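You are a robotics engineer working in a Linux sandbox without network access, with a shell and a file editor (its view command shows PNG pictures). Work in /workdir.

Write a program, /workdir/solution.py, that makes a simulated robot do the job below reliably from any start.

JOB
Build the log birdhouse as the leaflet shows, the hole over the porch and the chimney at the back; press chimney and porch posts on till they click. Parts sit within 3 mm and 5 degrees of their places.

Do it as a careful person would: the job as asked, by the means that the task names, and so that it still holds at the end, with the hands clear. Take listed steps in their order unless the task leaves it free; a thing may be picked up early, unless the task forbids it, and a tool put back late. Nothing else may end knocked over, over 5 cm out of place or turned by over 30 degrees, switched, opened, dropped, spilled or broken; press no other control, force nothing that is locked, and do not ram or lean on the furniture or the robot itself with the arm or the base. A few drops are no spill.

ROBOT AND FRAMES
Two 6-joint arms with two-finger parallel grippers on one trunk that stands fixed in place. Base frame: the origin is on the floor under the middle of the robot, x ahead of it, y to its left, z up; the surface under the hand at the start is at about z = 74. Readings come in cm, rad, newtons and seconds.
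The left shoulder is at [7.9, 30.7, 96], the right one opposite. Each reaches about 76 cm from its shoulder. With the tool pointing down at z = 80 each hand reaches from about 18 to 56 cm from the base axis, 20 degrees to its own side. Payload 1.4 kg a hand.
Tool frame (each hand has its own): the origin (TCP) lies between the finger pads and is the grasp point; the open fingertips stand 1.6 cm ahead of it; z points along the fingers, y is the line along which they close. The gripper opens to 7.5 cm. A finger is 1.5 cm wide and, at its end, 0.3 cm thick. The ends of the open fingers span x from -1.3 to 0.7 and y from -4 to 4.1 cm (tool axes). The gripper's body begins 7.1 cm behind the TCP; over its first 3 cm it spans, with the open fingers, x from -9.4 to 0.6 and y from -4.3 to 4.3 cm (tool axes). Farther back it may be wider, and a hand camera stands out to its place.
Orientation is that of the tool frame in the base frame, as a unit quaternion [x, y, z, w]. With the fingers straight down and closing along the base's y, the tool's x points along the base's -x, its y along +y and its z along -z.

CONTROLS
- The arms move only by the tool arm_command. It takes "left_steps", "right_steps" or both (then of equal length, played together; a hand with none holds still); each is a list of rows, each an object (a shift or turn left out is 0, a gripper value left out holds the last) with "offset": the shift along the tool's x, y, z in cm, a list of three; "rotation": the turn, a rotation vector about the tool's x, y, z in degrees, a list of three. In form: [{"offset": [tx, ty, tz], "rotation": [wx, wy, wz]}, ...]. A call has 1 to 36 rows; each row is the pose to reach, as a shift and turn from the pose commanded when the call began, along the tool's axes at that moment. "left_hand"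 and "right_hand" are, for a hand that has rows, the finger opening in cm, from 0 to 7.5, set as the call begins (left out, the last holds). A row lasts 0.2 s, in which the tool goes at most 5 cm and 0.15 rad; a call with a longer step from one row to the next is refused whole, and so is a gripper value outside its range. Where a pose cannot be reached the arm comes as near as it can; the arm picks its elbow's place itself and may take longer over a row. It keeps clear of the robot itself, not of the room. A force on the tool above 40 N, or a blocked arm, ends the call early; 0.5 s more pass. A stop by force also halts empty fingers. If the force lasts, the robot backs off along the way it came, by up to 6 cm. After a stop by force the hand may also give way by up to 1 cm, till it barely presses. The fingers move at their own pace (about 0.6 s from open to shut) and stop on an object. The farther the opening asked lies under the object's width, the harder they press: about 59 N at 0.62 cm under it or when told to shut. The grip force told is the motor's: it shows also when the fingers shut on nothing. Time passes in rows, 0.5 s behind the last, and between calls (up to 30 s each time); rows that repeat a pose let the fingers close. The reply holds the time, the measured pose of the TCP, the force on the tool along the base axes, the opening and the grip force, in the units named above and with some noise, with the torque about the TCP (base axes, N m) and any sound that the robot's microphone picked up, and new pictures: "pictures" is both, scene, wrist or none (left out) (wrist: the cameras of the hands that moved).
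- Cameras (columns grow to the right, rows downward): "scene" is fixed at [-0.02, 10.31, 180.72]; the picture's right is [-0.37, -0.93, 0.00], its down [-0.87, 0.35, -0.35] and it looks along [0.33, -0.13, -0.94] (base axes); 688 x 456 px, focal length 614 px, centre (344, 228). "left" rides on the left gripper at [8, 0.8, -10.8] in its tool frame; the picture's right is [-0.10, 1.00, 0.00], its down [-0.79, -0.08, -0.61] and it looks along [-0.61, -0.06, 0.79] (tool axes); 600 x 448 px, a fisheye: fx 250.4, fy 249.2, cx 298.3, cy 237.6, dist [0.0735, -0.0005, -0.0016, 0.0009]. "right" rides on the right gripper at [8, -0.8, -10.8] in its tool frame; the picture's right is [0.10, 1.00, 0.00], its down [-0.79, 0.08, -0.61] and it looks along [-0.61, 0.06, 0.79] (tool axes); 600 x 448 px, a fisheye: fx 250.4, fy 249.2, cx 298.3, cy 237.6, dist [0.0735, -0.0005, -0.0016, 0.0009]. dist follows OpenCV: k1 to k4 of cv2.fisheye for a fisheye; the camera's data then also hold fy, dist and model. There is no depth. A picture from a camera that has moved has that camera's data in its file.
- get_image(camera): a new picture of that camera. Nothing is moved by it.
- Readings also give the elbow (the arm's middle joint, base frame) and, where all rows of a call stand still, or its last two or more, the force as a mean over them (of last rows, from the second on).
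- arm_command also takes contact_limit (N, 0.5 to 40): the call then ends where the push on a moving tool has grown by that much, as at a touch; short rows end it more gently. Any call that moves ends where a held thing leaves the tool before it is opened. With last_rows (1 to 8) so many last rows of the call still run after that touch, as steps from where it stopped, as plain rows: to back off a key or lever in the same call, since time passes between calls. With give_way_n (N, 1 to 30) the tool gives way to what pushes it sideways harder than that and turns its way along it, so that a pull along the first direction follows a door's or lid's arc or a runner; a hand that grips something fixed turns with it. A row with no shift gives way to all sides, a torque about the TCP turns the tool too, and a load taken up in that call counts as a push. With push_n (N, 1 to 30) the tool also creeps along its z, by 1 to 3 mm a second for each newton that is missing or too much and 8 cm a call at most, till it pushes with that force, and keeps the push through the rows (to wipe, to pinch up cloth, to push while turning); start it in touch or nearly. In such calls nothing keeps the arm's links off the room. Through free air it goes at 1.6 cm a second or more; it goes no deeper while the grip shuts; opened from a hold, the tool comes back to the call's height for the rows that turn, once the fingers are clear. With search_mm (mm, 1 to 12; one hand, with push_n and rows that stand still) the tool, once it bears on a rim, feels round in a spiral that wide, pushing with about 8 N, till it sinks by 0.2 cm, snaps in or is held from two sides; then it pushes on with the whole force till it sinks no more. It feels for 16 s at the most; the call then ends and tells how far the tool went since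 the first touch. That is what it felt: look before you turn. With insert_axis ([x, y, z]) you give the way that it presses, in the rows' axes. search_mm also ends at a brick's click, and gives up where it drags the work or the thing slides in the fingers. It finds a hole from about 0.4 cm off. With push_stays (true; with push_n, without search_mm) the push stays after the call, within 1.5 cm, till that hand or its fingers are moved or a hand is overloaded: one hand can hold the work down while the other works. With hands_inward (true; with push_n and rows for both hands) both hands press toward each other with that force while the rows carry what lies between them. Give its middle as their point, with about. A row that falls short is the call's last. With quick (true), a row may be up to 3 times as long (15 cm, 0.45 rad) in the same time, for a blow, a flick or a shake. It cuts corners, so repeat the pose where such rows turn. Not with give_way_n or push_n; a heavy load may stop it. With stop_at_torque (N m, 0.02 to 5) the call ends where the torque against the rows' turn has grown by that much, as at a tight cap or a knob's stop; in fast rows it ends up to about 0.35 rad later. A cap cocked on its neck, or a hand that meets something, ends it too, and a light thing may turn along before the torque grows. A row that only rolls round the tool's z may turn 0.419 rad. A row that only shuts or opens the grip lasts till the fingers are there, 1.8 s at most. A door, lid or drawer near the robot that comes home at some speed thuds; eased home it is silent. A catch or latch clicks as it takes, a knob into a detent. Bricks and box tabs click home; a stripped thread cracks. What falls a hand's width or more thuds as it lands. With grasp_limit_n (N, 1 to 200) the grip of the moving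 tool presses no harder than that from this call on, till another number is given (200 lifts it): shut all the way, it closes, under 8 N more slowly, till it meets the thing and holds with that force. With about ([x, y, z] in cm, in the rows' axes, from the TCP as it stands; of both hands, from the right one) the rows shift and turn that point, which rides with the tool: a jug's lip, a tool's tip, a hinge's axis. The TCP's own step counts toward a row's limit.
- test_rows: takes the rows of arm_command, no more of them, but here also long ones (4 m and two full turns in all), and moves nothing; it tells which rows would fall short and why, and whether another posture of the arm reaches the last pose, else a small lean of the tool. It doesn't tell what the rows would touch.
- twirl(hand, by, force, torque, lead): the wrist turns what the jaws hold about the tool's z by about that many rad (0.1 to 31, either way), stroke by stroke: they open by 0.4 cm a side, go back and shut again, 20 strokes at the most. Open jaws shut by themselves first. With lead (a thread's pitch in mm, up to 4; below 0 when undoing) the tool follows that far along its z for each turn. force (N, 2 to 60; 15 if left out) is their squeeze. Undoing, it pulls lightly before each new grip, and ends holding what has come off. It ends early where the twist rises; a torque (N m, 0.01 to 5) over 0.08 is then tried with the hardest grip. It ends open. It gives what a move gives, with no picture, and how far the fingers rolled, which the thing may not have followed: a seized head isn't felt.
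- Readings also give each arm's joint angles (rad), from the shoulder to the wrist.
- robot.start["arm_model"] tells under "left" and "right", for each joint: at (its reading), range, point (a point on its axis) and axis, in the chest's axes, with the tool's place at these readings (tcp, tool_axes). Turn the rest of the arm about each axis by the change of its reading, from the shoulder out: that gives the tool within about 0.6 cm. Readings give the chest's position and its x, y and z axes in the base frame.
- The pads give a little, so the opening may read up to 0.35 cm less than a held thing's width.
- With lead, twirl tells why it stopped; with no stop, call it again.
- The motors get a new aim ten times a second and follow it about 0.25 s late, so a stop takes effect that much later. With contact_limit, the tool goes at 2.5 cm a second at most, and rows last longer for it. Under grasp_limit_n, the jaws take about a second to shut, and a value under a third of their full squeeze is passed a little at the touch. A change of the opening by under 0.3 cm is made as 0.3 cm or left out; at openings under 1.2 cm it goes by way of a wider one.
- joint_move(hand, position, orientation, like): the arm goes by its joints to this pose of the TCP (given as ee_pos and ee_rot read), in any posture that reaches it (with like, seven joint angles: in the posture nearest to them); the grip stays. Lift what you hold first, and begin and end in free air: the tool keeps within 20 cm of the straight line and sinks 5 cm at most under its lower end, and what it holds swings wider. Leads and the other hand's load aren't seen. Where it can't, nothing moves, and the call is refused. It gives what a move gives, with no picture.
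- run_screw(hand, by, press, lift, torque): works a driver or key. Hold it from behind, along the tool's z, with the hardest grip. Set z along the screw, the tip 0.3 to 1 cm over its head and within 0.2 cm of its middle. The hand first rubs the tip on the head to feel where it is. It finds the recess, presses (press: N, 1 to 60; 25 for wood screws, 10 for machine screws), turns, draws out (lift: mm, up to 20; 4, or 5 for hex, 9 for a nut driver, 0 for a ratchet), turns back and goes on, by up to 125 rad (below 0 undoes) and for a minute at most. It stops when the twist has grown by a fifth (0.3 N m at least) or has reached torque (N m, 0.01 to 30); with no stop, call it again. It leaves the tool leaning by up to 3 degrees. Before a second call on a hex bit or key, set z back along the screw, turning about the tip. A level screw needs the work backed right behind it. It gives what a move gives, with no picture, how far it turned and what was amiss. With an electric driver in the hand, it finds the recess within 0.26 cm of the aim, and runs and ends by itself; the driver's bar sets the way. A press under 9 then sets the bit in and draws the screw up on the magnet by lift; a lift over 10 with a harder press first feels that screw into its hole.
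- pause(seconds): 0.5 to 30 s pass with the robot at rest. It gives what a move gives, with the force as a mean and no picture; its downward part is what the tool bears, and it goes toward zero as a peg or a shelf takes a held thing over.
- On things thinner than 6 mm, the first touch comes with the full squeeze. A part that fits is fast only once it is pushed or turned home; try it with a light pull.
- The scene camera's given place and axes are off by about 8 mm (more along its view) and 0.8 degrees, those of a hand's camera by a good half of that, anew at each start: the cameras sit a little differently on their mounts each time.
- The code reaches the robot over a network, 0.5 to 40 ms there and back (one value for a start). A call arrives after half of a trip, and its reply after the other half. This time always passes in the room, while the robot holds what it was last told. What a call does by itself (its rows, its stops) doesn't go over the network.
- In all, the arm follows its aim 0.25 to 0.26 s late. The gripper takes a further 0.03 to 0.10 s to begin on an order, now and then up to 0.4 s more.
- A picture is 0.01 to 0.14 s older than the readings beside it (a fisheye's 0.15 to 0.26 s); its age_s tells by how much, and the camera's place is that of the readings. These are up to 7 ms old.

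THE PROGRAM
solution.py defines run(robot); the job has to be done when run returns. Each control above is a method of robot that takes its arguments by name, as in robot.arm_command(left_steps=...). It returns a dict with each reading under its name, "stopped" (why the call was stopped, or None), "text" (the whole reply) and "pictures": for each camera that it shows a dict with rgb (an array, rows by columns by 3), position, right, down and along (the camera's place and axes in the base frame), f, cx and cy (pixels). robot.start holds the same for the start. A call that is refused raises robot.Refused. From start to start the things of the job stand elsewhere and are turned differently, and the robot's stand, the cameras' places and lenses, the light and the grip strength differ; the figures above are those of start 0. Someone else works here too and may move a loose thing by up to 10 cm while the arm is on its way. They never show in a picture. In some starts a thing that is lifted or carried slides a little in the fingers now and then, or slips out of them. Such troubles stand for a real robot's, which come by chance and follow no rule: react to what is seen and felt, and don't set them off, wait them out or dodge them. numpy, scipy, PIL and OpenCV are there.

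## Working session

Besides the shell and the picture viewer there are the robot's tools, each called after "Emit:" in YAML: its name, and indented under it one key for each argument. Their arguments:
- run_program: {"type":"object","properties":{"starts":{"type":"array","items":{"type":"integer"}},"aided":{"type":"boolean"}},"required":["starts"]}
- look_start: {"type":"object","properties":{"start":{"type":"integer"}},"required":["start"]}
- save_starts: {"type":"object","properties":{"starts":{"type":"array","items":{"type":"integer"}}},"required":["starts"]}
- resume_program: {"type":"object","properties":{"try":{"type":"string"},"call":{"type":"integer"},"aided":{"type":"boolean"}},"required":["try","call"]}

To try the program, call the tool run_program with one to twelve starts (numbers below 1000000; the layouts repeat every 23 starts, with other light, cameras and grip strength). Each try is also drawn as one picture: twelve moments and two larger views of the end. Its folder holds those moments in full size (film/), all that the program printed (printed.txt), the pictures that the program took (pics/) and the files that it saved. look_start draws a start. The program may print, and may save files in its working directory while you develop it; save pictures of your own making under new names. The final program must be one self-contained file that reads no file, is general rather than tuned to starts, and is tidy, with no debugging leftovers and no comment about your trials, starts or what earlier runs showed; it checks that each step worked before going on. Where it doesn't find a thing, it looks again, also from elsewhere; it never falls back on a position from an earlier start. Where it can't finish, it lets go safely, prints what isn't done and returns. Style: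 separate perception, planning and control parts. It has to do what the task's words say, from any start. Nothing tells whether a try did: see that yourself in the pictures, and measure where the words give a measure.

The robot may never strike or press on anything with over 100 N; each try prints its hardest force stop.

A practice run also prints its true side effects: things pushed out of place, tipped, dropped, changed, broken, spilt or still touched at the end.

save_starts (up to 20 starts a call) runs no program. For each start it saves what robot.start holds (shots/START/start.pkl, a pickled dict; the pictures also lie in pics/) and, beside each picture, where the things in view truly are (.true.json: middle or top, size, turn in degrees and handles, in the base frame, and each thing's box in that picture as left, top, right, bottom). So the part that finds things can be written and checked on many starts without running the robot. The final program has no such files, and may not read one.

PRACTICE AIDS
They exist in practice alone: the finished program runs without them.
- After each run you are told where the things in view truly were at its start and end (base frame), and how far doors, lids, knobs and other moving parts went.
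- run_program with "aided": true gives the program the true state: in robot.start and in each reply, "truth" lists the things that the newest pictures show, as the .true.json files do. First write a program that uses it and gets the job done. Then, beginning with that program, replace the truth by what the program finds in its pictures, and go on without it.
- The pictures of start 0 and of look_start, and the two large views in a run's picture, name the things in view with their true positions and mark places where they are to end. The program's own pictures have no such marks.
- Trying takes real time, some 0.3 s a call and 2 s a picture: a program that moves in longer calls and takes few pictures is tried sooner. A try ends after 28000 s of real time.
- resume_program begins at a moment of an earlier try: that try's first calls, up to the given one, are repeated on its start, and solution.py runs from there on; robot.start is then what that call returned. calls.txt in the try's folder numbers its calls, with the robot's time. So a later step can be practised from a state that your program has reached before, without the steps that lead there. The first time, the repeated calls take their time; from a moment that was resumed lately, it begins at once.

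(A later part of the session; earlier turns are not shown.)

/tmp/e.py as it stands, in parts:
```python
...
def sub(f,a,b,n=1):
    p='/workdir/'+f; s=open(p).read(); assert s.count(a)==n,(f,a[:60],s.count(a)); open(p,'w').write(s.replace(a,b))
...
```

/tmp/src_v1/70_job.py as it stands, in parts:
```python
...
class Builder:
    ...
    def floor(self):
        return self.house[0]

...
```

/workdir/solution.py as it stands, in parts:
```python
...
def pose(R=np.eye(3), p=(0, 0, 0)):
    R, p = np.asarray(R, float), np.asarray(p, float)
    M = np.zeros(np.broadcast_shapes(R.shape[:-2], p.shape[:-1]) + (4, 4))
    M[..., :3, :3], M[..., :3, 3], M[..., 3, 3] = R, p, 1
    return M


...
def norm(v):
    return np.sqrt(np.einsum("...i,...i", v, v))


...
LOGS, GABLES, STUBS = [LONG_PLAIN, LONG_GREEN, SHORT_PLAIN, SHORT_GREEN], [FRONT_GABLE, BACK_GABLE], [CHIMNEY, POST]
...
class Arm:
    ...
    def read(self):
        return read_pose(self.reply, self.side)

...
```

```bash
cd /workdir; cat src/70_job.py
```

```text
# =============================================================================
# The job
# =============================================================================

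# The left hand's poses for looking over the table: x, y, z, yaw, pitch, lean. The right hand mirrors them.
SURVEY = [(36, 12, 96, -25, -2, 0), (43, 9, 94, -35, 8, 0), (28, 9, 93, -40, -15, 0), (40, 6, 94, -50, 25, 0),
          (43, 12, 95, 15, 0, -12), (40, 18, 95, -80, 12, -2), (38, 22, 96, -25, 8, 25), (47, 25, 94, -5, 3, 0),
          (30, 26, 92, 0, -20, 0), (41, 40, 95, -10, -5, 0), (41, 37, 96, -70, -10, 0)]
PARK = (27, 37, 100, 0, 0, 0)
# One picture leaves the depth uncertain, so further tries at a seat aim nearer to the camera or farther from it.
DOWEL_PROBES, PEG_PROBES = (0.0, 0.0, 0.15, -0.15, 0.0), (0.2, 0.5, 0.2, -0.1, 0.35, 0.75, 0.05, -0.4)
PRESSES = (12, 18, 24, 30, 35)  # newtons, tried in turn till the click comes


def mirrored(model, x, y, z, yaw, pitch, lean):
    return aim((x, y * model.outward, z), yaw * model.outward, pitch, lean * model.outward)


class Builder:
    """Keeps track of the house and the loose parts, and builds seat by seat."""

    def __init__(self, robot):
        arms = [Arm(robot, side) for side in SIDES]
        self.arms, self.models = {arm.model: arm for arm in arms}, [arm.model for arm in arms]
        self.start_views = [View(arm.model, robot.start, robot.start["pictures"][arm.side]) for arm in arms]
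        self.floor = self.ground = None
        self.built, self.loose = {}, []         # parts by their seats, and parts on the table
        self.ghosts, self.leads = [], []        # lost parts as last seen, and places to look for them
        self.attempt, self.failed = None, []    # the hold being tried, and those that did not work
        self.stuck, self.too_high = [], []      # parts that can't be put aside, and seats whose parts stay too high
        self.sited = self.postponed = False     # whether the floor stands within reach, or moving it has to wait
        self.house_moved = self.house_seen = self.survey_due = False
        self.surveys, self.tries = 0, Counter()

    @property
    def house(self):
        return [self.floor, *self.built.values()] if self.floor else []

    @property
    def room(self):
        return Room(self.house + self.loose, self.ground, self.failed, self.ghosts)

    @property
    def todo(self):
        return [seat for seat in SEATS if seat not in self.built]

    @property
    def missing(self):
        at_hand = self.loose + [arm.held for arm in self.arms.values() if arm.held]
        return Counter(seat.kind for seat in self.todo) - Counter(thing.kind for thing in at_hand)

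    def house_at(self, floor_pose):
        return [thing.at(floor_pose @ inverse(self.floor.pose) @ thing.pose) for thing in self.house]

    def move_house(self, floor_pose):
        for thing in self.built.values():
            thing.pose = floor_pose @ inverse(self.floor.pose) @ thing.pose
        self.floor.pose = floor_pose

    # ---- Getting about ------------------------------------------------------

    def try_travel(self, arm, tool, opening=None):
        """Takes one hand to a pose by a clear way, with the other one parked; False if there is none."""
        for other in self.arms.values():
            if other is not arm:
                self.park(other)
        return self._travel(arm, tool, opening)

    def _travel(self, arm, tool, opening=None):
        limb = Limb(arm.model, max(arm.opening, opening or 0), arm.held)
        route = plan_route(limb, self.room, arm.tool, tool, loaded=bool(arm.held))
        if route is None or not arm.can_follow(route):
            return False
        arm.parked = False
        arm.follow(route, opening)
        return True

    def travel(self, arm, tool, opening=None):
        if not self.try_travel(arm, tool, opening):
            raise Trouble(f"the {arm.side} hand has no clear way")

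    def park(self, arm):
        if not arm.parked and not self._travel(arm, mirrored(arm.model, *PARK)):
            raise Trouble(f"the {arm.side} hand has no clear way back")
        arm.parked = True

    # ---- Looking ------------------------------------------------------------

    def survey(self):
        """Views of the whole table from both hands, each time from somewhat other places."""
        views, offset = [], 2.5 * np.sin(2 * self.surveys)
        self.surveys, self.survey_due = self.surveys + 1, False
        for model, arm in self.arms.items():
            for row in SURVEY:
                tools = raised(shift(offset, offset) @ mirrored(model, *row), np.array([0.0, 4.0, 8.0]))
                clear = self.room.clearance(tools, Limb(model, WIDEST))[:, 0] > 1.5
                tools = tools[clear & (model.angles_for(tools)[1] > 0)]
                if len(tools) and self.try_travel(arm, tools[0], WIDEST):
                    views.append(arm.look())
        return views

    def look_at(self, place, distance=24, count=2, suits=lambda eye: True):
        """Views of a place from different directions, by the arm that is better placed."""
        for model in sorted(self.models, key=lambda m: norm(place - m.base) + 8 * self.arms[m].parked
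                            + 50 * bool(self.arms[m].held)):
            arm, views, tools = self.arms[model], [], look_poses(model, self.room, place, distance)
            eyes = [(tool @ model.mount())[:3, 3] for tool in tools]
            for tool, eye in [(tool, eye) for tool, eye in zip(tools, eyes) if suits(eye)][:60]:
                fresh = all(unit(eye - place) @ unit(view.eye - place) < 0.88 for view in views)
                if fresh and len(views) < count and self.try_travel(arm, tool, None if arm.held else WIDEST):
                    views.append(arm.look())
            if views:
                return views
        return []

    def get_bearings(self):
        """Calibrates both arms on the kit and finds all its parts."""
        self.floor, self.loose, information = None, [], []
        for view in self.start_views:
            arm = self.arms[view.model]
            arm.model.errors = ArmModel.EXPECTED.copy()
            self.park(arm)
            arm.set_opening(2.5)
            information.append(measure_mount(arm.model, [view, arm.look()]))
        views = self.survey()
        self.floor = Calibration(self.models, information).run(views)
        if self.floor is None:
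            raise Trouble("the birdhouse floor is not found")
        self.search(views)

    def search(self, views):
        """Finds the parts that are not accounted for, looking closer wherever there is a sign of one."""
        leads, self.leads, visited, first = self.leads, [], [], self.ground is None
        for _ in range(10):
            places = list(leads)
            if views:
                found, doubtful = find_parts(views, self.missing, self.room.things, None if first else self.ground)
                self.loose += found
                self.ghosts = [ghost for ghost in self.ghosts if self.missing[ghost.kind]]
                ground = Ground(views, self.room.things)
                self.ground = ground if first else self.ground
                signs = likely_places(ground, doubtful, self.missing, self.room.things) if self.missing else []
                places += [place for place in signs if self.ground.lookup(self.ground.stray_area, place)]
            places = [place for place in places if all(norm(place - other) > 7 for other in visited)]
            if not self.missing or not places:
                return
            visited.append(places[0])
            fresh = self.look_at(places[0], 28 if self.missing[ROOF] else 22)
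            self.forget_moved(fresh)
            views = views + fresh

    def search_everywhere(self):
        views = self.survey()
        self.forget_moved(views)
        self.search(views)
        for seat in self.open_seats():
            if self.missing[seat.kind]:
                raise Trouble(f"a {seat.kind.name} is not found")

    def forget_moved(self, views):
        """Strikes the loose parts that the views do not show where they were."""
        for thing in list(self.loose):
            others = self.room.without(thing).things
            near = [view for view in best_views(views, thing, others, 2) if norm(view.eye - thing.middle) < 35]
            fit = Fit(near, [thing], others, ON_TABLE * (0.3, 0.3, 1, 1, 1, 0.3), restarts=6)
            if fit.count > 0.12 * len(thing.shape.points):
                absent = fit.support < 0.45 and support_for(near, thing, others) < 0.55
                if absent or thing.kind in LOGS and fit.support < 0.9 and other_length(near, thing, others):
                    self.forget(thing)

    def check_surroundings(self, view, but=None):
        """Notices loose parts that are no longer where they were."""
        held = self.arms[view.model].held
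        room = self.room.with_(held.at(view.tool @ held.pose)) if held else self.room
        for thing in self.loose:
            if thing is not but and has_gone(view, thing, room.without(thing).things):
                self.lose(thing)

    def forget(self, thing):
        self.loose.remove(thing)
        self.ghosts.append(thing)

    def lose(self, thing):
        self.forget(thing)
        raise Lost(f"a {thing.kind.name} is not where it was", thing.middle)

    def locate_house(self, view, others=()):
        """The floor's pose as this view shows it; less proof will do if the house has only just been seen."""
        fit = sight_house(view, self.house, self.loose + list(others))
        if fit.support < (0.33 if self.house_seen else 0.5):
            raise HouseMoved("the house does not look as expected")
        self.house_seen = True
        self.move_house(level(self.floor.at(fit.pose)))
        return fit.pose

    def find_house(self):
        """Looks for the house from afar, after it has been moved."""
        for distance in (30, 36):
            for view in self.look_at(self.floor.pose[:3, 3] + (0, 0, 3), distance):
                fit = refind_house(view, self.house, self.loose)
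                if fit:
                    self.house_moved, self.house_seen = False, True
                    return self.move_house(level(self.floor.at(fit.pose)))
        raise Trouble("the house is not found again")

    # ---- Handling parts -----------------------------------------------------

    def grasp(self, arm, tool, width, further=()):
        """Comes down on a grip from above and shuts the fingers, unless they land on something."""
        arm.glide(raised(tool, 1.8), step=0.6)
        unloaded = arm.borne
        for goal in (raised(tool, 0.6), tool, *further):
            arm.learn_lag()
            arm.glide(goal)
            if arm.tool[Z, 3] > goal[Z, 3] + 0.6 or arm.borne > unloaded + 9:
                return False
        arm.set_opening(0)
        return 0.55 * min(width, 2.0) < arm.opening < width + 0.35

    def see_loose(self, views, thing, hold):
        """The pose of a loose part as the first view shows it, if the hold planned for it still suits."""
        view, room = views[0], self.room.without(thing)
        self.check_surroundings(view, but=thing)
        fit = (BrickMatch(views, hold.thing, room.things) if thing.kind is CHIMNEY else
               sight_part(view, hold.thing, room.things))
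        seen = thing.at(fit.pose, thing.propped)
        if fit.support < 0.5 or thing.kind in LOGS and fit.support < 0.9 and other_length([view], seen, room.things):
            self.lose(thing)
        thing.pose = among_neighbours(view, seen, self.house, room.without(*self.house).things)
        thing.pose = thing.pose if thing.propped else level(thing)
        distance, angle = gap(thing.pose, hold.thing.pose)
        clear = room.clearance((thing.pose @ hold.grip)[None], Limb(hold.model, hold.opening))[0, 0]
        if distance > 1.0 or angle > 8 * DEG or clear < -0.2:
            raise Changed(f"the {thing.kind.name} lies otherwise than planned for")
        return fit.pose

    def pick(self, thing, hold):
        """Looks at a loose part once more, then takes it up."""
        arm, self.attempt, self.house_seen = self.arms[hold.model], hold, False
        hover, extra = raised(hold.tool, HOVER), []
        if thing.kind is CHIMNEY:
            last_eye = (hover @ arm.model.mount())[:3, 3]
            extra = self.look_at(thing.middle, 19, 1, lambda eye: complements(eye, last_eye, thing))
        self.travel(arm, hover, hold.opening)
        seen = self.see_loose([arm.look()] + extra, thing, hold)
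        tool = seen @ hold.grip
        into_notch = [seen @ shift(z=-0.4) @ hold.grip] if hold.width == LOG_END and on_its_side(thing) else []
        if not self.grasp(arm, tool, hold.width, into_notch):
            arm.set_opening(hold.opening)
            arm.glide(raised(tool, HOVER), step=1)
            self.failed.append(hold)
            self.survey_due = True
            self.lose(thing)
        self.loose.remove(thing)
        arm.held, arm.grip_width = thing.at(inverse(hold.grip)), arm.opening
        arm.glide(raised(tool, HOVER), step=0.8)
        return arm

    def see_held(self, arm, view):
        """The part in the hand, where this view shows it; less proof will do if that is where it was."""
        fit = sight_held(view, arm.held)
        distance, angle = gap(fit.pose, view.tool @ arm.held.pose)
        if fit.support < (0.25 if distance < 0.4 and angle < 3 * DEG else 0.45):
            raise Trouble(f"the {arm.held.kind.name} is not seen in the hand")
        arm.held.pose = inverse(view.tool) @ fit.pose
        return arm.held.at(fit.pose)

    def set_down(self, arm, hold):
        """Puts the held part on the table and sees where it has come to lie."""
        self.attempt = hold
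        self.travel(arm, raised(hold.tool, HOVER))
        view = arm.look()
        self.check_surroundings(view)
        tool = hold.tool
        if arm.held.kind in LOGS + GABLES and hold.width > 1.5:
            with contextlib.suppress(Trouble):
                tool = hold.thing.pose @ inverse(self.see_held(arm, view).pose) @ view.tool
        arm.glide(raised(tool, 1.0), step=0.6)
        arm.learn_lag()
        arm.glide(raised(tool, -0.05))
        arm.set_opening(hold.opening)
        arm.held = None
        arm.glide(raised(tool, HOVER), step=0.8)
        fit = sight_part(arm.look(), hold.thing.at(level(hold.thing)), self.room.things)
        if fit.support < 0.6:
            raise Lost(f"the {hold.thing.kind.name} did not stay where it was put", hold.thing.middle)
        self.loose.append(hold.thing.at(level(hold.thing.at(fit.pose))))

    def put_down(self, arm):
        hold = plan_put_down(arm.model, self.room, arm.held, arm.grip_width + 0.12, arm.tool)
        if hold is None:
            raise Trouble(f"there is no place to put down the {arm.held.kind.name}")
        self.set_down(arm, hold)

    def carry_out(self, move):
        self.set_down(self.pick(move.thing, move.take), move.give)

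    # ---- Bringing the floor within reach --------------------------------------

    def prepare_site(self):
        """Slides the floor to where the arms reach all the seats, once what is in the way has been put aside."""
        choice = choose_site(self.models, self.room, self.house, self.todo, self.stuck)
        if choice is None:
            raise NotYet("there is no place where the arms reach all round the house")
        site, movers = choice
        way = floor_way(self.floor.pose, site)
        for thing in (thing for thing in movers if thing not in self.stuck):
            room = self.room.with_(bulk(house_before(last_seat(thing.kind), site), 1.0))
            takes = find_holds(self.models, self.room, thing)
            move = plan_stopover(self.models, room, thing, takes, {}, [self.floor.at(where) for where in way] + [thing])
            if move is None:
                self.stuck.append(thing)
                return
            self.carry_out(move)
        if max(gap(site, self.floor.pose)) < 0.01:
            self.sited = True
        elif any(in_floors_way(way, thing, spare=0.3) for thing in self.loose):
            raise NotYet("the floor's way can't be cleared")
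        else:
            self.slide_floor(site)

    def slide_floor(self, site):
        """Grips the house, slides it toward a site and sees where it has got to."""
        hold, way = plan_slide(self.models, self.room, self.house, site)
        if hold is None:
            raise NotYet("no hand can get hold of the floor")
        self.attempt, self.house_seen = hold, False
        arm, grip = self.arms[hold.model], inverse(self.floor.pose) @ hold.tool
        rise = TABLE + DOWEL_TOP + 2.5 - hold.tool[Z, 3]
        self.travel(arm, raised(hold.tool, rise), hold.opening)
        view = arm.look()
        self.check_surroundings(view)
        seen = self.locate_house(view)
        if gap(seen, way[0])[0] > 1.5:
            raise Changed("the floor stands otherwise than planned for")
        if self.grasp(arm, seen @ grip, hold.width):
            arm.slide(floor_way(self.floor.pose, way[-1], 30) @ inverse(self.floor.pose) @ raised(seen, 0.15) @ grip)
            self.move_house(level(self.floor.at(arm.tool @ inverse(grip))))
        self.house_seen = False
        arm.set_opening(hold.opening)
        arm.glide(raised(arm.tool, rise), step=0.8)
        self.locate_house(arm.look())

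    # ---- Building -----------------------------------------------------------

    def open_seats(self):
        """The seats of the leaflet's first step that is not done."""
        return next(seats for seats in ([seat for seat in step if seat not in self.built] for step in LEAFLET) if seats)

    def fill(self, seats):
        """Makes the next move toward filling one of the seats; a part that lies on another goes first."""
        for seat, propped_only in itertools.product(seats, (True, False)):
            candidates = [thing for thing in self.loose if thing.kind is seat.kind and thing.propped >= propped_only]
            move, final = plan_delivery(self.models, self.room, candidates, seat.on(self.floor.pose), seat.entry + 2.2)
            if final:
                return self.insert(self.pick(move.thing, move.take), seat, move.give)
            if move:
                return self.carry_out(move)
        self.make_way(seats[0])

    def make_way(self, seat):
        """Moves a loose part that keeps the hands from a seat or from its part; failing that, the house."""
        goal, rise = seat.on(self.floor.pose), seat.entry + 2.2
        tests = [(goal, lambda room: firm_holds(self.models, room, goal, rise))]
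        tests += [(thing, lambda room, thing=thing: plan_delivery(self.models, room, [thing], goal, rise)[0])
                  for thing in self.loose if thing.kind is seat.kind]
        for target, is_free in tests:
            move = None if is_free(self.room) else plan_unblocking(self.models, self.room, self.loose, target, is_free)
            if move:
                return self.carry_out(move)
        self.sited, self.survey_due = False, True
        raise Trouble(f"there is no way to bring a {seat.kind.name} to its place")

    def hand_over(self, arm):
        """Goes on with a part that is still in the hand after a setback: to its seat, or else to the table."""
        try:
            self.see_held(arm, arm.look())
        except Trouble:
            return self.put_down(arm)
        for seat in (seat for seat in self.open_seats() if seat.kind is arm.held.kind and (self.sited or self.built)):
            hold = hold_as_it_is(arm.model, self.room, arm.held, arm.grip_width + 0.12, seat.on(self.floor.pose),
                                 seat.entry + 2.2)
            if hold and not self.room.reluctance(arm.model, hold.tool):
                return self.insert(arm, seat, hold)
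        self.put_down(arm)

    def take_aim(self, arm, seat, place):
        """Where the held part should go and where it is, from one picture of both the part and the house."""
        view = arm.look()
        part = self.see_held(arm, view)
        house = self.house_at(self.locate_house(view, [part]))
        bearer = house.pop(self.house.index(self.built.get(seat.bearer, self.floor)))
        return sight_closely(view, bearer, house + [part]) @ place, part

    def line_up(self, arm, seat, place, planned, nearer):
        """Brings the held part just over its dowels or peg, so much nearer to the camera than they seem to be.

        Returns the tool pose that seats it.
        """
        tool, probe = planned, pose(p=nearer * unit(planned[:3, X] * (1, 1, 0)))
        for height in (1.0, 0.6, 0.6, 0.6):
            tool, before = probe @ self.take_aim(arm, seat, place)[0] @ inverse(arm.held.pose), tool
            distance, angle = gap(tool, before)
            if height < 1 and distance < 0.25 and angle < 1.5 * DEG:
                break
            if distance > 0.8 or angle > 4 * DEG:
                goal = seat.on(self.floor.pose)
                if not hold_as_it_is(arm.model, self.room, arm.held, arm.grip_width, goal, seat.entry):
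                    raise Trouble(f"the {seat.kind.name} has slid too far in the hand")
                arm.glide(raised(tool, seat.entry + 1.6))
            arm.glide(raised(tool, seat.entry + height + 0.3))
            arm.learn_lag()
            arm.glide(raised(tool, seat.entry + height))
        arm.settle(raised(tool, seat.entry + 0.3))
        return tool

    def way_home(self, arm, seat, place):
        """The shift that would seat the held part; None unless it is seen to be on its dowels or peg."""
        goal, part = self.take_aim(arm, seat, place)
        aside, above = misfit(part, goal)
        upright = part.pose[:3, Z] @ goal[:3, Z] > np.cos(10 * DEG)
        if upright and above < seat.entry - 0.4 and aside < (1.0 if seat.clicks else 0.3):
            return goal[:3, 3] - part.pose[:3, 3]
        return None

    def thread(self, arm, seat, place, tool):
        """Lowers the lined-up part to its seat, and looks on the way whether it has gone on."""
        arm.glide(raised(tool, seat.entry - 1.0), step=0.2)
        if arm.clicked:
            return True
        way = self.way_home(arm, seat, place)
        if way is None:
            return False
        tool = pose(p=way * (0, 0, 1) if seat.clicks else way) @ arm.tool
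        if seat.kind in LOGS:
            arm.sway_down(raised(tool, -0.2), 1.1, 0.3)
        else:
            arm.glide(raised(tool, -0.1), step=0.5)
        return self.press_home(arm, seat, place) if seat.clicks else arm.tool[Z, 3] < tool[Z, 3] + 0.6

    def press_home(self, arm, seat, place):
        """Presses the part down harder and harder till it clicks; False if it is seen to be off its peg."""
        for force in PRESSES:
            if not arm.clicked:
                if force > PRESSES[0] and self.way_home(arm, seat, place) is None:
                    return False
                arm.press_down((arm.read @ arm.held.pose)[:3, 3], force)
        if not arm.clicked:
            raise Trouble(f"the {seat.kind.name} does not click and needs a new grip")
        return True

    def insert(self, arm, seat, hold):
        """Puts the held part on its seat, lets go and makes sure that it sits."""
        self.attempt, arm.clicked = hold, False
        bearer_pose = self.floor.pose @ seat.bearer.pose if seat.bearer else self.floor.pose
        place, tool = inverse(bearer_pose) @ hold.thing.pose, hold.tool
        probes = PEG_PROBES if seat.clicks else DOWEL_PROBES
        self.travel(arm, raised(tool, seat.entry + 2.2))
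        for _ in range(5):
            tool = self.line_up(arm, seat, place, tool, probes[self.tries[seat] % len(probes)])
            self.tries[seat] += 1
            if self.thread(arm, seat, place, tool):
                return self.let_go(arm, seat, hold.opening)
            arm.glide(raised(tool, seat.entry + 1.6))
        raise Trouble(f"the {seat.kind.name} does not go on")

    def let_go(self, arm, seat, opening):
        """Leaves the part on its seat. If it is seen to sit too high, it is taken again and worked down."""
        tool, arm.held, self.built[seat] = arm.tool, None, seat.on(self.floor.pose)
        for sway in (0.4, 0.55, 0.7, None):
            arm.set_opening(opening)
            arm.glide(raised(tool, seat.entry + 2.2), step=1.0)
            if self.height_over_seat(arm.look(), seat) < (0.13 if seat.kind in LOGS else 0.4) or seat.clicks:
                break
            if sway is None:
                self.too_high.append(seat)
            elif self.grasp(arm, tool, arm.grip_width):
                arm.sway_down(raised(tool, -0.6), 1.2, sway)

    def height_over_seat(self, view, seat):
        """How much too high a part lies that has been put on the house."""
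        part = self.built[seat]
        floor_pose = self.locate_house(view)
        house, goal = self.house_at(floor_pose), seat.on(floor_pose)
        del house[self.house.index(part)]
        fit = Fit([view], [goal], house, PLAY * (2, 2, 4, 8, 8, 4), MEDIUM, restarts=6)
        if seat is ROOF_SEAT and fit.support > 0.5:
            part.pose = self.floor.pose @ inverse(floor_pose) @ fit.pose
        if fit.support < 0.4:
            raise Lost(f"the {seat.kind.name} is not seen on its seat", self.built.pop(seat).middle)
        return misfit(part.at(fit.pose), goal.pose)[1]

    # ---- The course of the work -----------------------------------------------

    def step(self):
        """Does the one thing that is due."""
        self.attempt = None
        holder = next((arm for arm in self.arms.values() if arm.held), None)
        if self.ground is None:
            self.get_bearings()
        elif self.house_moved:
            self.find_house()
        elif self.leads:
            self.search([])
        elif holder:
            self.hand_over(holder)
        elif self.survey_due or any(self.missing[seat.kind] for seat in self.open_seats()):
            self.search_everywhere()
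        elif not self.sited and not self.postponed:
            self.prepare_site()
        else:
            self.stuck, self.postponed = [], False
            self.fill(self.open_seats())

    def recover(self, trouble):
        """Gets the hands clear after a setback and notes what has to be looked into."""
        if isinstance(trouble, Lost):
            self.leads.append(trouble.place)
        elif isinstance(trouble, HouseMoved):
            self.house_moved = True
        elif isinstance(trouble, NotYet):
            self.postponed = True
        elif self.attempt and not isinstance(trouble, Changed):
            self.failed.append(self.attempt)
        for arm in self.arms.values():
            if not arm.parked:
                self.get_clear(arm)

    def get_clear(self, arm):
        """Lifts a hand straight up out of the work, and notices if it has lost its part."""
        arm.stand_still()
        if arm.held and not arm.grips_something:
            self.leads.append(np.r_[apply(arm.tool, arm.held.middle)[:2], TABLE + 1])
            arm.held = None
        elif not arm.held and arm.squeezes:
            arm.set_opening(arm.opening + 1.2)
        tools = raised(arm.tool, np.arange(0, 13.0))
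        tools = tools[np.cumprod(arm.model.angles_for(tools)[1] > 0) > 0]
        if len(tools):
            clear = self.room.clearance(tools, Limb(arm.model, arm.opening, arm.held))[:, 0]
            merit = np.minimum(clear, 1.4) + 0.001 * np.minimum(tools[:, Z, 3], TABLE + 9)
            arm.glide(tools[merit.argmax()], step=0.6)

    def advance(self):
        """Takes steps till one more part is in place; False if that does not come about."""
        left, setbacks = len(self.todo), 0
        for _ in range(40):
            try:
                self.step()
            except Exception as trouble:    # also a fit or a plan that breaks down on poor data
                print(f"Setback: {trouble}.")
                setbacks += 1
                with contextlib.suppress(Trouble):
                    self.recover(trouble)
            if len(self.todo) < left or setbacks > 10:
                break
        return len(self.todo) < left

    def release_low(self, arm):
        """Lowers a part for which there is no better place till it all but touches something, and lets go."""
        tools = raised(arm.tool, -np.arange(0, 40, 0.5))
        clear = self.room.clearance(tools, Limb(arm.model, arm.opening + 1.2, arm.held))[:, 0] > 0
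        count = np.cumprod(clear & (arm.model.angles_for(tools)[1] > 0)).sum()
        arm.glide(tools[max(count - 1, 0)], step=0.6)
        arm.set_opening(arm.opening + 1.2)
        arm.held = None
        self.get_clear(arm)

    def withdraw(self, arm):
        """Puts down whatever a hand still holds and takes it away."""
        for set_free in (self.put_down, self.put_down, self.release_low):
            try:
                if arm.held:
                    set_free(arm)
                return self.park(arm)
            except Trouble:
                with contextlib.suppress(Trouble):
                    self.get_clear(arm)

    def report(self):
        left = Counter(seat.kind.name for seat in self.todo)
        lines = [f"Not in place: {count} x {name}." for name, count in left.items()]
        lines += [f"A {seat.kind.name} still sat too high when it was let go." for seat in self.too_high]
        return "\n".join(lines) or "The birdhouse is built."


def run(robot):
    builder = Builder(robot)
    try:
        while builder.todo:
            if not builder.advance():
                print("The work gets no further.")
                break
    finally:
        for arm in builder.arms.values():
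            builder.withdraw(arm)
        print(builder.report())
```

```bash
cd /workdir; cat src/60_control.py; cat src/20_kit.py
```

```text
# =============================================================================
# Control: moving one arm
# =============================================================================

def eased(count):
    """Shares of a way that starts and ends softly."""
    shares = np.arange(1, count + 1) / count
    return shares * shares * (3 - 2 * shares)


class Arm:
    """Turns true tool poses into rows for one arm, and reports what it feels and sees."""

    def __init__(self, robot, side):
        self.robot, self.side, self.reply = robot, side, robot.start
        self.model = ArmModel(robot.start, side)
        self.commanded, self.trim = self.read, np.eye(4)
        self.held, self.grip_width, self.parked, self.clicked = None, 0.0, False, False

    @property
    def read(self):
        return read_pose(self.reply, self.side)

    @property
    def tool(self):
        return self.model.true_pose(self.read)

    @property
    def opening(self):
        return self.reply[self.side + "_width"]

    @property
    def borne(self):
        """The upward force on the hand."""
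        return self.reply[self.side + "_ft_force"][Z]

    @property
    def grips_something(self):
        return self.opening > 0.5 * self.grip_width

    @property
    def squeezes(self):
        return self.reply[self.side + "_grasp_force"] > 5

    def _rows(self, commands):
        twists, last = to_twist(inverse(self.commanded) @ np.array(commands)), np.zeros(3)
        for rotation in twists[:, 3:]:
            other_way = rotation - 2 * np.pi * unit(rotation)
            last = rotation[:] = min(rotation.copy(), other_way, key=lambda option: norm(option - last))
        return {self.side + "_steps": [{"offset": t[:3].tolist(), "rotation": (t[3:] / DEG).tolist()} for t in twists]}

    def _heed(self, reply):
        self.reply = reply
        self.clicked |= any(sound in reply["text"].partition("heard:")[2] for sound in ("snap", "click"))

    def play(self, commands, opening=None):
        """Sends poses as the arm reads them; raises Trouble if the arm is stopped on the way."""
        hand = {} if opening is None else {self.side + "_hand": float(min(opening, WIDEST))}
        while commands:
            count = max(np.cumprod(gap(self.commanded, np.array(commands[:36]))[1] < 3.0).sum(), 1)
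            part, commands = commands[:count], commands[count:]
            try:
                self._heed(self.robot.arm_command(**self._rows(part), **hand))
            except self.robot.Refused as refusal:
                raise Trouble(f"the {self.side} arm refused to move: {refusal}") from refusal
            self.commanded = part[-1]
            reason = self.reply["stopped"] or "out of reach" in self.reply["text"] and "out of reach"
            if reason:
                self.relax()
                raise Trouble(f"the {self.side} arm stopped: {reason}")

    def relax(self):
        """Makes the present pose the command, so that the arm presses on nothing."""
        self.commanded, self.trim = self.read, np.eye(4)
        with contextlib.suppress(self.robot.Refused):
            self._heed(self.robot.joint_move(
                hand=self.side, position=self.reply[self.side + "_ee_pos"],
                orientation=self.reply[self.side + "_ee_rot"], like=self.reply[self.side + "_joint angles"]))

    def can_reach(self, postures):
        """Asks the robot whether it can take these postures, one after the other."""
        tools = self.model.chain(postures[::-(len(postures) // 37 + 1)][::-1])[0]
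        try:
            return "fall short" not in self.robot.test_rows(**self._rows(tools))["text"]
        except self.robot.Refused:
            return True

    def can_follow(self, corners):
        return self.can_reach(np.vstack([joint_line(self.model, a, b, 12)[1:] for a, b in zip(corners, corners[1:])]))

    def follow(self, corners, opening=None):
        """Travels through postures, easing into and out of each, and comes to rest."""
        commands, last = [], self.model.solve(self.commanded)[0]
        for corner in corners[1:]:
            for count in itertools.count(3):
                way = self.model.chain(last + np.outer(np.r_[0, eased(count)], corner - last))[0]
                distance, angle = gap(way[:-1], way[1:])
                if distance.max() < 4.0 and angle.max() < 0.135:
                    break
            commands, last = commands + list(way[1:]), corner
        self.trim = np.eye(4)
        self.play(commands + commands[-1:] * 2, opening)

    def _command_for(self, tools):
        return self.model.chain(self.model.angles_for(tools)[0])[0] @ self.trim

    def glide(self, tool, step=0.35, rest=1):
        """Goes straight to a true tool pose, step cm in each row."""
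        goal = self._command_for(tool)
        distance, angle = gap(self.commanded, goal)
        count = int(max(distance, 10 * angle) / step) + 1
        self.play(list(between(self.commanded, goal, np.arange(1, count + 1) / count)) + [goal] * rest)

    def sway_down(self, tool, height, width):
        """Sinks the last bit to a pose in small circles, so that edges slip past each other."""
        self.glide(raised(tool, height), step=0.5, rest=0)
        shares = np.arange(1, 22) / 21
        across, size = unit(tool[:3, Y] * (1, 1, 0)), width * np.minimum(1, 7 * (1 - shares))
        offsets = (np.outer(size * np.sin(7 * np.pi * shares), across)
                   + np.outer(0.6 * size * np.cos(7 * np.pi * shares), np.cross(across, (0, 0, 1))))
        self.play(list(self._command_for(raised(pose(p=offsets) @ tool, height * (1 - shares)))))

    def learn_lag(self):
        """From now on, glides make up for how far the arm rests off its command."""
        self.trim = inverse(self.read) @ self.commanded

    def settle(self, tool, tolerance=0.05):
        """Glides to a pose and nudges the soft joints till they are there."""
        self.glide(tool)
        for _ in range(5):
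            miss = to_twist(inverse(self.tool) @ tool)
            if norm((tool[:3, 3] - self.tool[:3, 3]) * (1, 1, 0.5)) < tolerance and norm(miss[3:]) < 0.4 * DEG:
                break
            self.trim = self.trim @ from_twist(miss)
            self.glide(tool, rest=0)

    def slide(self, tools):
        """Moves through true tool poses, easing in and out, about 3 cm a second."""
        way = self._command_for(tools)
        distance, angle = gap(way[:-1], way[1:])
        places = eased(int((distance.sum() + 15 * angle.sum()) / 0.6) + 3) * (len(way) - 1.001)
        self.play([between(way[int(p)], way[int(p) + 1], [p % 1])[0] for p in places])

    def press_down(self, point, force):
        """Presses down on a point of the held part and eases off again.

        Where the command for that would run into the robot's body, the push slants toward the fingers' way.
        """
        forces, ahead = force * np.r_[eased(9), 1, 1, 1, 1 - eased(7), 0], unit(self.read[:3, Z] * (1, 1, 0))
        angles = self.model.solve(self.commanded)[0]
        for slant in (0.0, 0.2, 0.4):
            postures = self.model.pressing(angles, point, slant * ahead - (0, 0, 1), forces)
            if self.can_reach(postures[[4, 8]]):
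                break
        with contextlib.suppress(Trouble):
            self.play(list(self.model.chain(postures)[0]))

    def stand_still(self):
        """Lets the arm come to rest and gets fresh readings."""
        self.trim = np.eye(4)
        self.play([self.commanded] * 3)

    def set_opening(self, opening):
        self.play([self.commanded] * 2, opening)

    def look(self):
        return View(self.model, self.reply, self.robot.get_image(camera=self.side)["pictures"][self.side])
# =============================================================================
# The kit: the parts' shapes, and their places as the leaflet shows them
# =============================================================================

TABLE = 74.0
PLATE = 1.6                     # thickness of the floor
HOUSE_Y = 2.4                   # middle of the walls on the floor; the porch is toward -y
DOWEL_X, DOWEL_Y, DOWEL_TOP = 5.5, 4.2, 10.8
NOTCH, LOG_END = 1.1, 1.2       # half the length of a log's notch, and the length of the end beyond it
RIDGE, CHIMNEY_Y = 9.74, 3.88    # on the roof: top of the ridge beam, and the place of its peg
PORCH_PEGS = [(side * 5.04, -7.78) for side in (1, -1)]
WARM, GREEN, BRIGHT, RED, SOLID = range(5)
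HALF_TURN = spin(Z, np.pi)


def log_pieces(axis, half_length, hole, lowest=-1.0):
    """A notched log along an axis; a sill is one cut off at its middle."""
    def cut(profile):
        return [(u, max(v, lowest)) for u, v in profile]
    body = cut([(s * u, t * v) for s in (1, -1) for t in (1, -1) for u, v in ((1, 0.65), (0.57, 1))])
    waist = cut([(s, t * 0.5) for s in (1, -1) for t in (1, -1)])
    pieces = [prism(body, axis, NOTCH - hole, hole - NOTCH)]
    for end in (1, -1):
        pieces += [prism(waist, axis, end * (hole - NOTCH), end * (hole + NOTCH)),
                   prism(body, axis, end * (hole + NOTCH), end * half_length)]
    return pieces


def log_shape(half_length, hole):
    notches = list(itertools.product((hole, -hole), (1, -1)))
    rims = [((x, 0, up * 0.5), (0, 0, up), 0.38) for x, up in notches]
    creases = [((x + side * NOTCH, -1, up * 0.5), (x + side * NOTCH, 1, up * 0.5), (0, 0, up), (-side, 0, 0))
               for x, up in notches for side in (1, -1)]
    return Shape(log_pieces(X, half_length, hole), rims, creases)


def floor_shape():
    pieces = [block(-8.47, 8.47, -9.57, 9.57, 0.04, PLATE - 0.09)]
    for x in (DOWEL_X, -DOWEL_X):
        pieces += [p + (x, HOUSE_Y, PLATE) for p in log_pieces(Y, 6.5, DOWEL_Y, lowest=-0.14)]
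        pieces += [turned([(0.3, PLATE + 0.4), (0.3, 10.48), (0.18, DOWEL_TOP - 0.08)], (x, HOUSE_Y + y))
                   for y in (DOWEL_Y, -DOWEL_Y)]
    pieces += [turned([(0.32, PLATE - 0.2), (0.32, PLATE + 0.72), (0.24, PLATE + 0.88)], peg) for peg in PORCH_PEGS]
    return Shape(pieces)


def gable_shape(entrance):
    rims = [((0, side * 0.8, 2.8), (0, side, 0), 1.39) for side in (1, -1) if entrance]
    return Shape([prism([(-7.8, 0), (7.8, 0), (7.8, 0.8), (0, 7.33), (-7.8, 0.8)], Y, -0.8, 0.8)], rims)


def roof_shape():
    """Two shingled slabs, the ridge beam with the chimney's peg, and the keel below it."""
    sine, cosine, pieces = np.sin(40 * DEG), np.cos(40 * DEG), []
    for side in (1, -1):
        eave, up, out = np.array([(side * 9.234, 0), (-side * cosine, sine), (side * sine, cosine)])
        profiles = [[eave, eave + 0.55 * out, (0, 7.75), (0, 7.75 + 0.55 / cosine)]]
        for foot in (eave + 0.55 * out + (0.1 + 2.806 * row) * up for row in range(4)):
            head = foot + 2.806 * up
            profiles.append([foot - 0.05 * out, foot + 0.24 * out, head + 0.01 * out, head - 0.05 * out])
        pieces += [prism(profile, Y, -7.61, 7.61) for profile in profiles]
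    keel = [(side * y, z) for side in (1, -1) for y, z in ((3.27, 7.75), (3.27, 6.3), (2.78, 5.4))]
    pieces += [block(-0.885, 0.885, -7.68, 7.68, 7.8, RIDGE), prism(keel, X, -0.4, 0.4),
               turned([(0.32, RIDGE - 0.1), (0.32, 10.85), (0.22, 11.0)], (0, CHIMNEY_Y))]

    def clarity(point, along):
        if abs(along[Y]) < 0.9 or point[Z] < 1.2:
            return 1.0
        return 0.3 if point[Z] > 7.5 else 0.0

    return Shape(pieces, clarity=clarity)


def chimney_shape():
    pieces = [block(-1.105, 1.105, -1.105, 1.105, 0, 3.28), block(-1.24, 1.24, -1.24, 1.24, 3.28, 3.69)]
    return Shape(pieces, [((0, 0, 0), (0, 0, -1), 0.41)], step=0.15)


BRICK_FACE, BRICK_ROW = 1.145, 0.566
MORTAR_LINES = np.array(  # points on the chimney's +x face, each with a stretch of its joint
    [((BRICK_FACE, y, row * BRICK_ROW), (0, 0.2, 0)) for row in range(1, 6) for y in np.linspace(-0.8, 0.8, 9)]
    + [((BRICK_FACE, side * BRICK_FACE / 2, (row + share) * BRICK_ROW), (0, 0, 0.2))
       for row in range(6) for side in (-1, 0, 1) for share in (0.35, 0.65)])


def post_shape():
    knob = [(0.75 * np.sin(angle), 4.23 - 0.62 * np.cos(angle)) for angle in np.array([35, 70, 110, 145, 168]) * DEG]
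    pieces = [turned([(0.8, 0), (0.8, 3.35), (0.37, 3.68)], sides=16), turned(knob, sides=16)]
    return Shape(pieces, [((0, 0, 0), (0, 0, -1), 0.4)], step=0.15)


class Kind:
    """One sort of part.

    Rests are groups of poses on the table that look alike from afar; the kit is laid out in the first.
    """

    def __init__(self, name, count, shape, colour, rests, symmetries=(np.eye(4),), outline=None):
        self.name, self.count, self.shape, self.colour, self.rests = name, count, shape, colour, rests
        self.symmetries = np.array(symmetries)
        self.hull = Shape([shape.corners if outline is None else outline], step=0.6)


def quarter_turns(rest, count=4):
    return [spin(Z, k * 2 * np.pi / count) @ rest for k in range(count)]


def lying(shape, height, tilt=0.0):
    """A small upright part laid on its side, its z along the table's x."""
    return shift(z=height) @ spin(Y, np.pi / 2 - tilt) @ pose(p=-shape.middle)


LONG_SHAPE, SHORT_SHAPE, FLOOR_SHAPE = log_shape(7.8, DOWEL_X), log_shape(6.5, DOWEL_Y), floor_shape()
CHIMNEY_SHAPE, POST_SHAPE = chimney_shape(), post_shape()
LOG_RESTS = [[shift(z=1)],  # on its notches; on its side or a chamfer
             [shift(z=z) @ spin(X, roll * DEG) for z, roll in ((1, 90), (1.14, 39), (1.14, -39))]]
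LOG_FLIPS = [np.eye(4)] + [spin(axis, np.pi) for axis in (X, Y, Z)]
FLOOR = Kind("floor", 1, FLOOR_SHAPE, WARM, [quarter_turns(pose())], outline=FLOOR_SHAPE.pieces[0])
LONG_PLAIN = Kind("long plain log", 6, LONG_SHAPE, WARM, LOG_RESTS, LOG_FLIPS)
LONG_GREEN = Kind("long green log", 2, LONG_SHAPE, GREEN, LOG_RESTS, LOG_FLIPS)
SHORT_PLAIN = Kind("short plain log", 4, SHORT_SHAPE, WARM, LOG_RESTS, LOG_FLIPS)
SHORT_GREEN = Kind("short green log", 2, SHORT_SHAPE, GREEN, LOG_RESTS, LOG_FLIPS)
FRONT_GABLE = Kind("gable with a hole", 1, gable_shape(True), WARM, [[pose()]], quarter_turns(pose(), 2))
BACK_GABLE = Kind("plain gable", 1, gable_shape(False), WARM, [[pose()]], quarter_turns(pose(), 2))
ROOF = Kind("roof", 1, roof_shape(), WARM, [[pose(), spin(Z, np.pi / 2)]])
CHIMNEY = Kind("chimney", 1, CHIMNEY_SHAPE, RED, [[lying(CHIMNEY_SHAPE, 1.18, 2.4 * DEG)], [pose()]],
               quarter_turns(pose()))
POST = Kind("porch post", 2, POST_SHAPE, BRIGHT, [quarter_turns(lying(POST_SHAPE, 0.8), 2), [pose()]],
            quarter_turns(pose(), 12))
LOGS, GABLES, STUBS = [LONG_PLAIN, LONG_GREEN, SHORT_PLAIN, SHORT_GREEN], [FRONT_GABLE, BACK_GABLE], [CHIMNEY, POST]
PARTS = LOGS + GABLES + [ROOF] + STUBS


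class Seat:
    """A part's place in the floor's frame, and how far above it the part first meets the house.

    The bearer is the seat of the part whose peg it goes on, if that is not the floor.
    """

    def __init__(self, kind, where, entry, clicks=False, bearer=None):
        self.kind, self.pose, self.entry, self.clicks, self.bearer = kind, where, entry, clicks, bearer

    def on(self, floor_pose):
        return Thing(self.kind, floor_pose @ self.pose)


def course(kind, height):
    """The seats of two logs that lie opposite each other."""
    if kind.shape is LONG_SHAPE:
        places = [shift(0, HOUSE_Y + side * DOWEL_Y, height) for side in (1, -1)]
    else:
        places = [shift(side * DOWEL_X, HOUSE_Y, height) @ spin(Z, np.pi / 2) for side in (1, -1)]
    return [Seat(kind, place, DOWEL_TOP + 0.5 - height) for place in places]


WALL_TOP = PLATE + 8
ROOF_SEAT = Seat(ROOF, shift(0, HOUSE_Y, WALL_TOP - 0.42), 2.35)
LEAFLET = [course(kind, PLATE + 1 + layer) for layer, kind in enumerate(
    (LONG_PLAIN, SHORT_PLAIN, LONG_PLAIN, SHORT_GREEN, LONG_GREEN, SHORT_PLAIN, LONG_PLAIN))]
LEAFLET += [[Seat(kind, shift(0, HOUSE_Y + y, WALL_TOP), DOWEL_TOP - WALL_TOP)
             for kind, y in ((BACK_GABLE, DOWEL_Y), (FRONT_GABLE, -DOWEL_Y))],
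            [ROOF_SEAT],
            [Seat(CHIMNEY, ROOF_SEAT.pose @ shift(0, CHIMNEY_Y, RIDGE), 1.26, clicks=True, bearer=ROOF_SEAT)],
            [Seat(POST, shift(x, y, PLATE), 0.9, clicks=True) for x, y in PORCH_PEGS]]
SEATS = list(itertools.chain(*LEAFLET))


class Thing:
    """A part and where it is.

    A propped one has fallen partly on something else. Support and merit tell how sure a find in pictures is.
    """

    def __init__(self, kind, where, propped=False):
        self.kind, self.shape, self.pose, self.propped = kind, kind.shape, where, propped
        self.support = self.merit = 0.0

    @property
    def middle(self):
        return apply(self.pose, self.shape.middle)

    def at(self, where, propped=False):
        return Thing(self.kind, where, propped)
```

```bash
cd /workdir; cp -r src /tmp/src_v9; grep -n "def misfit" -A14 src/*.py; cat /tmp/e.py
```

```text
src/40_perception.py:817:def misfit(thing, goal):
src/40_perception.py-818-    """How far a thing's farthest end is from where it should be, sideways and upward."""
src/40_perception.py-819-    half = (thing.shape.high - thing.shape.low) / 2
src/40_perception.py-820-    reach = half * (half == half.max())
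src/40_perception.py-821-    ends = thing.shape.middle + np.array([reach, -reach]) * 0.7
src/40_perception.py-822-    offsets = apply(thing.pose, ends) - apply(goal, ends)
src/40_perception.py-823-    return norm(offsets[:, :2]).max(), offsets[:, Z].max()
src/40_perception.py-824-
src/40_perception.py-825-
src/40_perception.py-826-def lock_on_floor(view, near, turns):
src/40_perception.py-827-    """A sure fit of the floor near a pose in a view whose camera may be some degrees off, or None."""
src/40_perception.py-828-    def fit(start):
src/40_perception.py-829-        plate = Thing(FLOOR, start)
src/40_perception.py-830-        plate.shape = FLOOR.hull
src/40_perception.py-831-        spread = FREE * (3, 3, 3, 0.7, 0.7, 1)
import sys
def sub(f,a,b,n=1):
    p='/workdir/'+f; s=open(p).read(); assert s.count(a)==n,(f,a[:60],s.count(a)); open(p,'w').write(s.replace(a,b))
def between(f,a,b,new):
    p='/workdir/'+f; s=open(p).read(); i=s.index(a); j=s.index(b,i); open(p,'w').write(s[:i]+new+s[j:])
G,K,R,P,L,C,J,H=['src/10_geometry.py','src/20_kit.py','src/30_robot.py','src/40_perception.py','src/50_planning.py','src/60_control.py','src/70_job.py','dev/hooks.py']
```

```bash
cd /tmp && cat > p.py <<'EOF'
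from e import *
sub(K,'''    The bearer is the seat of the part whose peg it goes on, if that is not the floor.
    """

    def __init__(self, kind, where, entry, clicks=False, bearer=None):
        self.kind, self.pose, self.entry, self.clicks, self.bearer = kind, where, entry, clicks, bearer
''','''    The bearer is the seat of the part whose peg it goes on, if that is not the floor.
    The leeway is how far aside a part may seem to be in a picture and still be on its dowels or peg.
    """

    def __init__(self, kind, where, entry, clicks=False, bearer=None):
        self.kind, self.pose, self.entry, self.clicks, self.bearer = kind, where, entry, clicks, bearer
        self.leeway = 1.0 if clicks else 0.45 if kind in LOGS else 0.3
''')
sub(J,'''aside < (1.0 if seat.clicks else 0.3):''','''aside < seat.leeway:''')
sub(J,'''        tool = pose(p=way * (0, 0, 1) if seat.clicks else way) @ arm.tool
''','''        way[:2] *= 0.0 if seat.clicks else 0.25 / max(norm(way[:2]), 0.25)
        tool = pose(p=way) @ arm.tool
''')
EOF
python3 p.py; cd /workdir; ./build dev -; python3 -c "import ast;ast.parse(open('solution.py').read())"
```

```text
3094 solution.py
```

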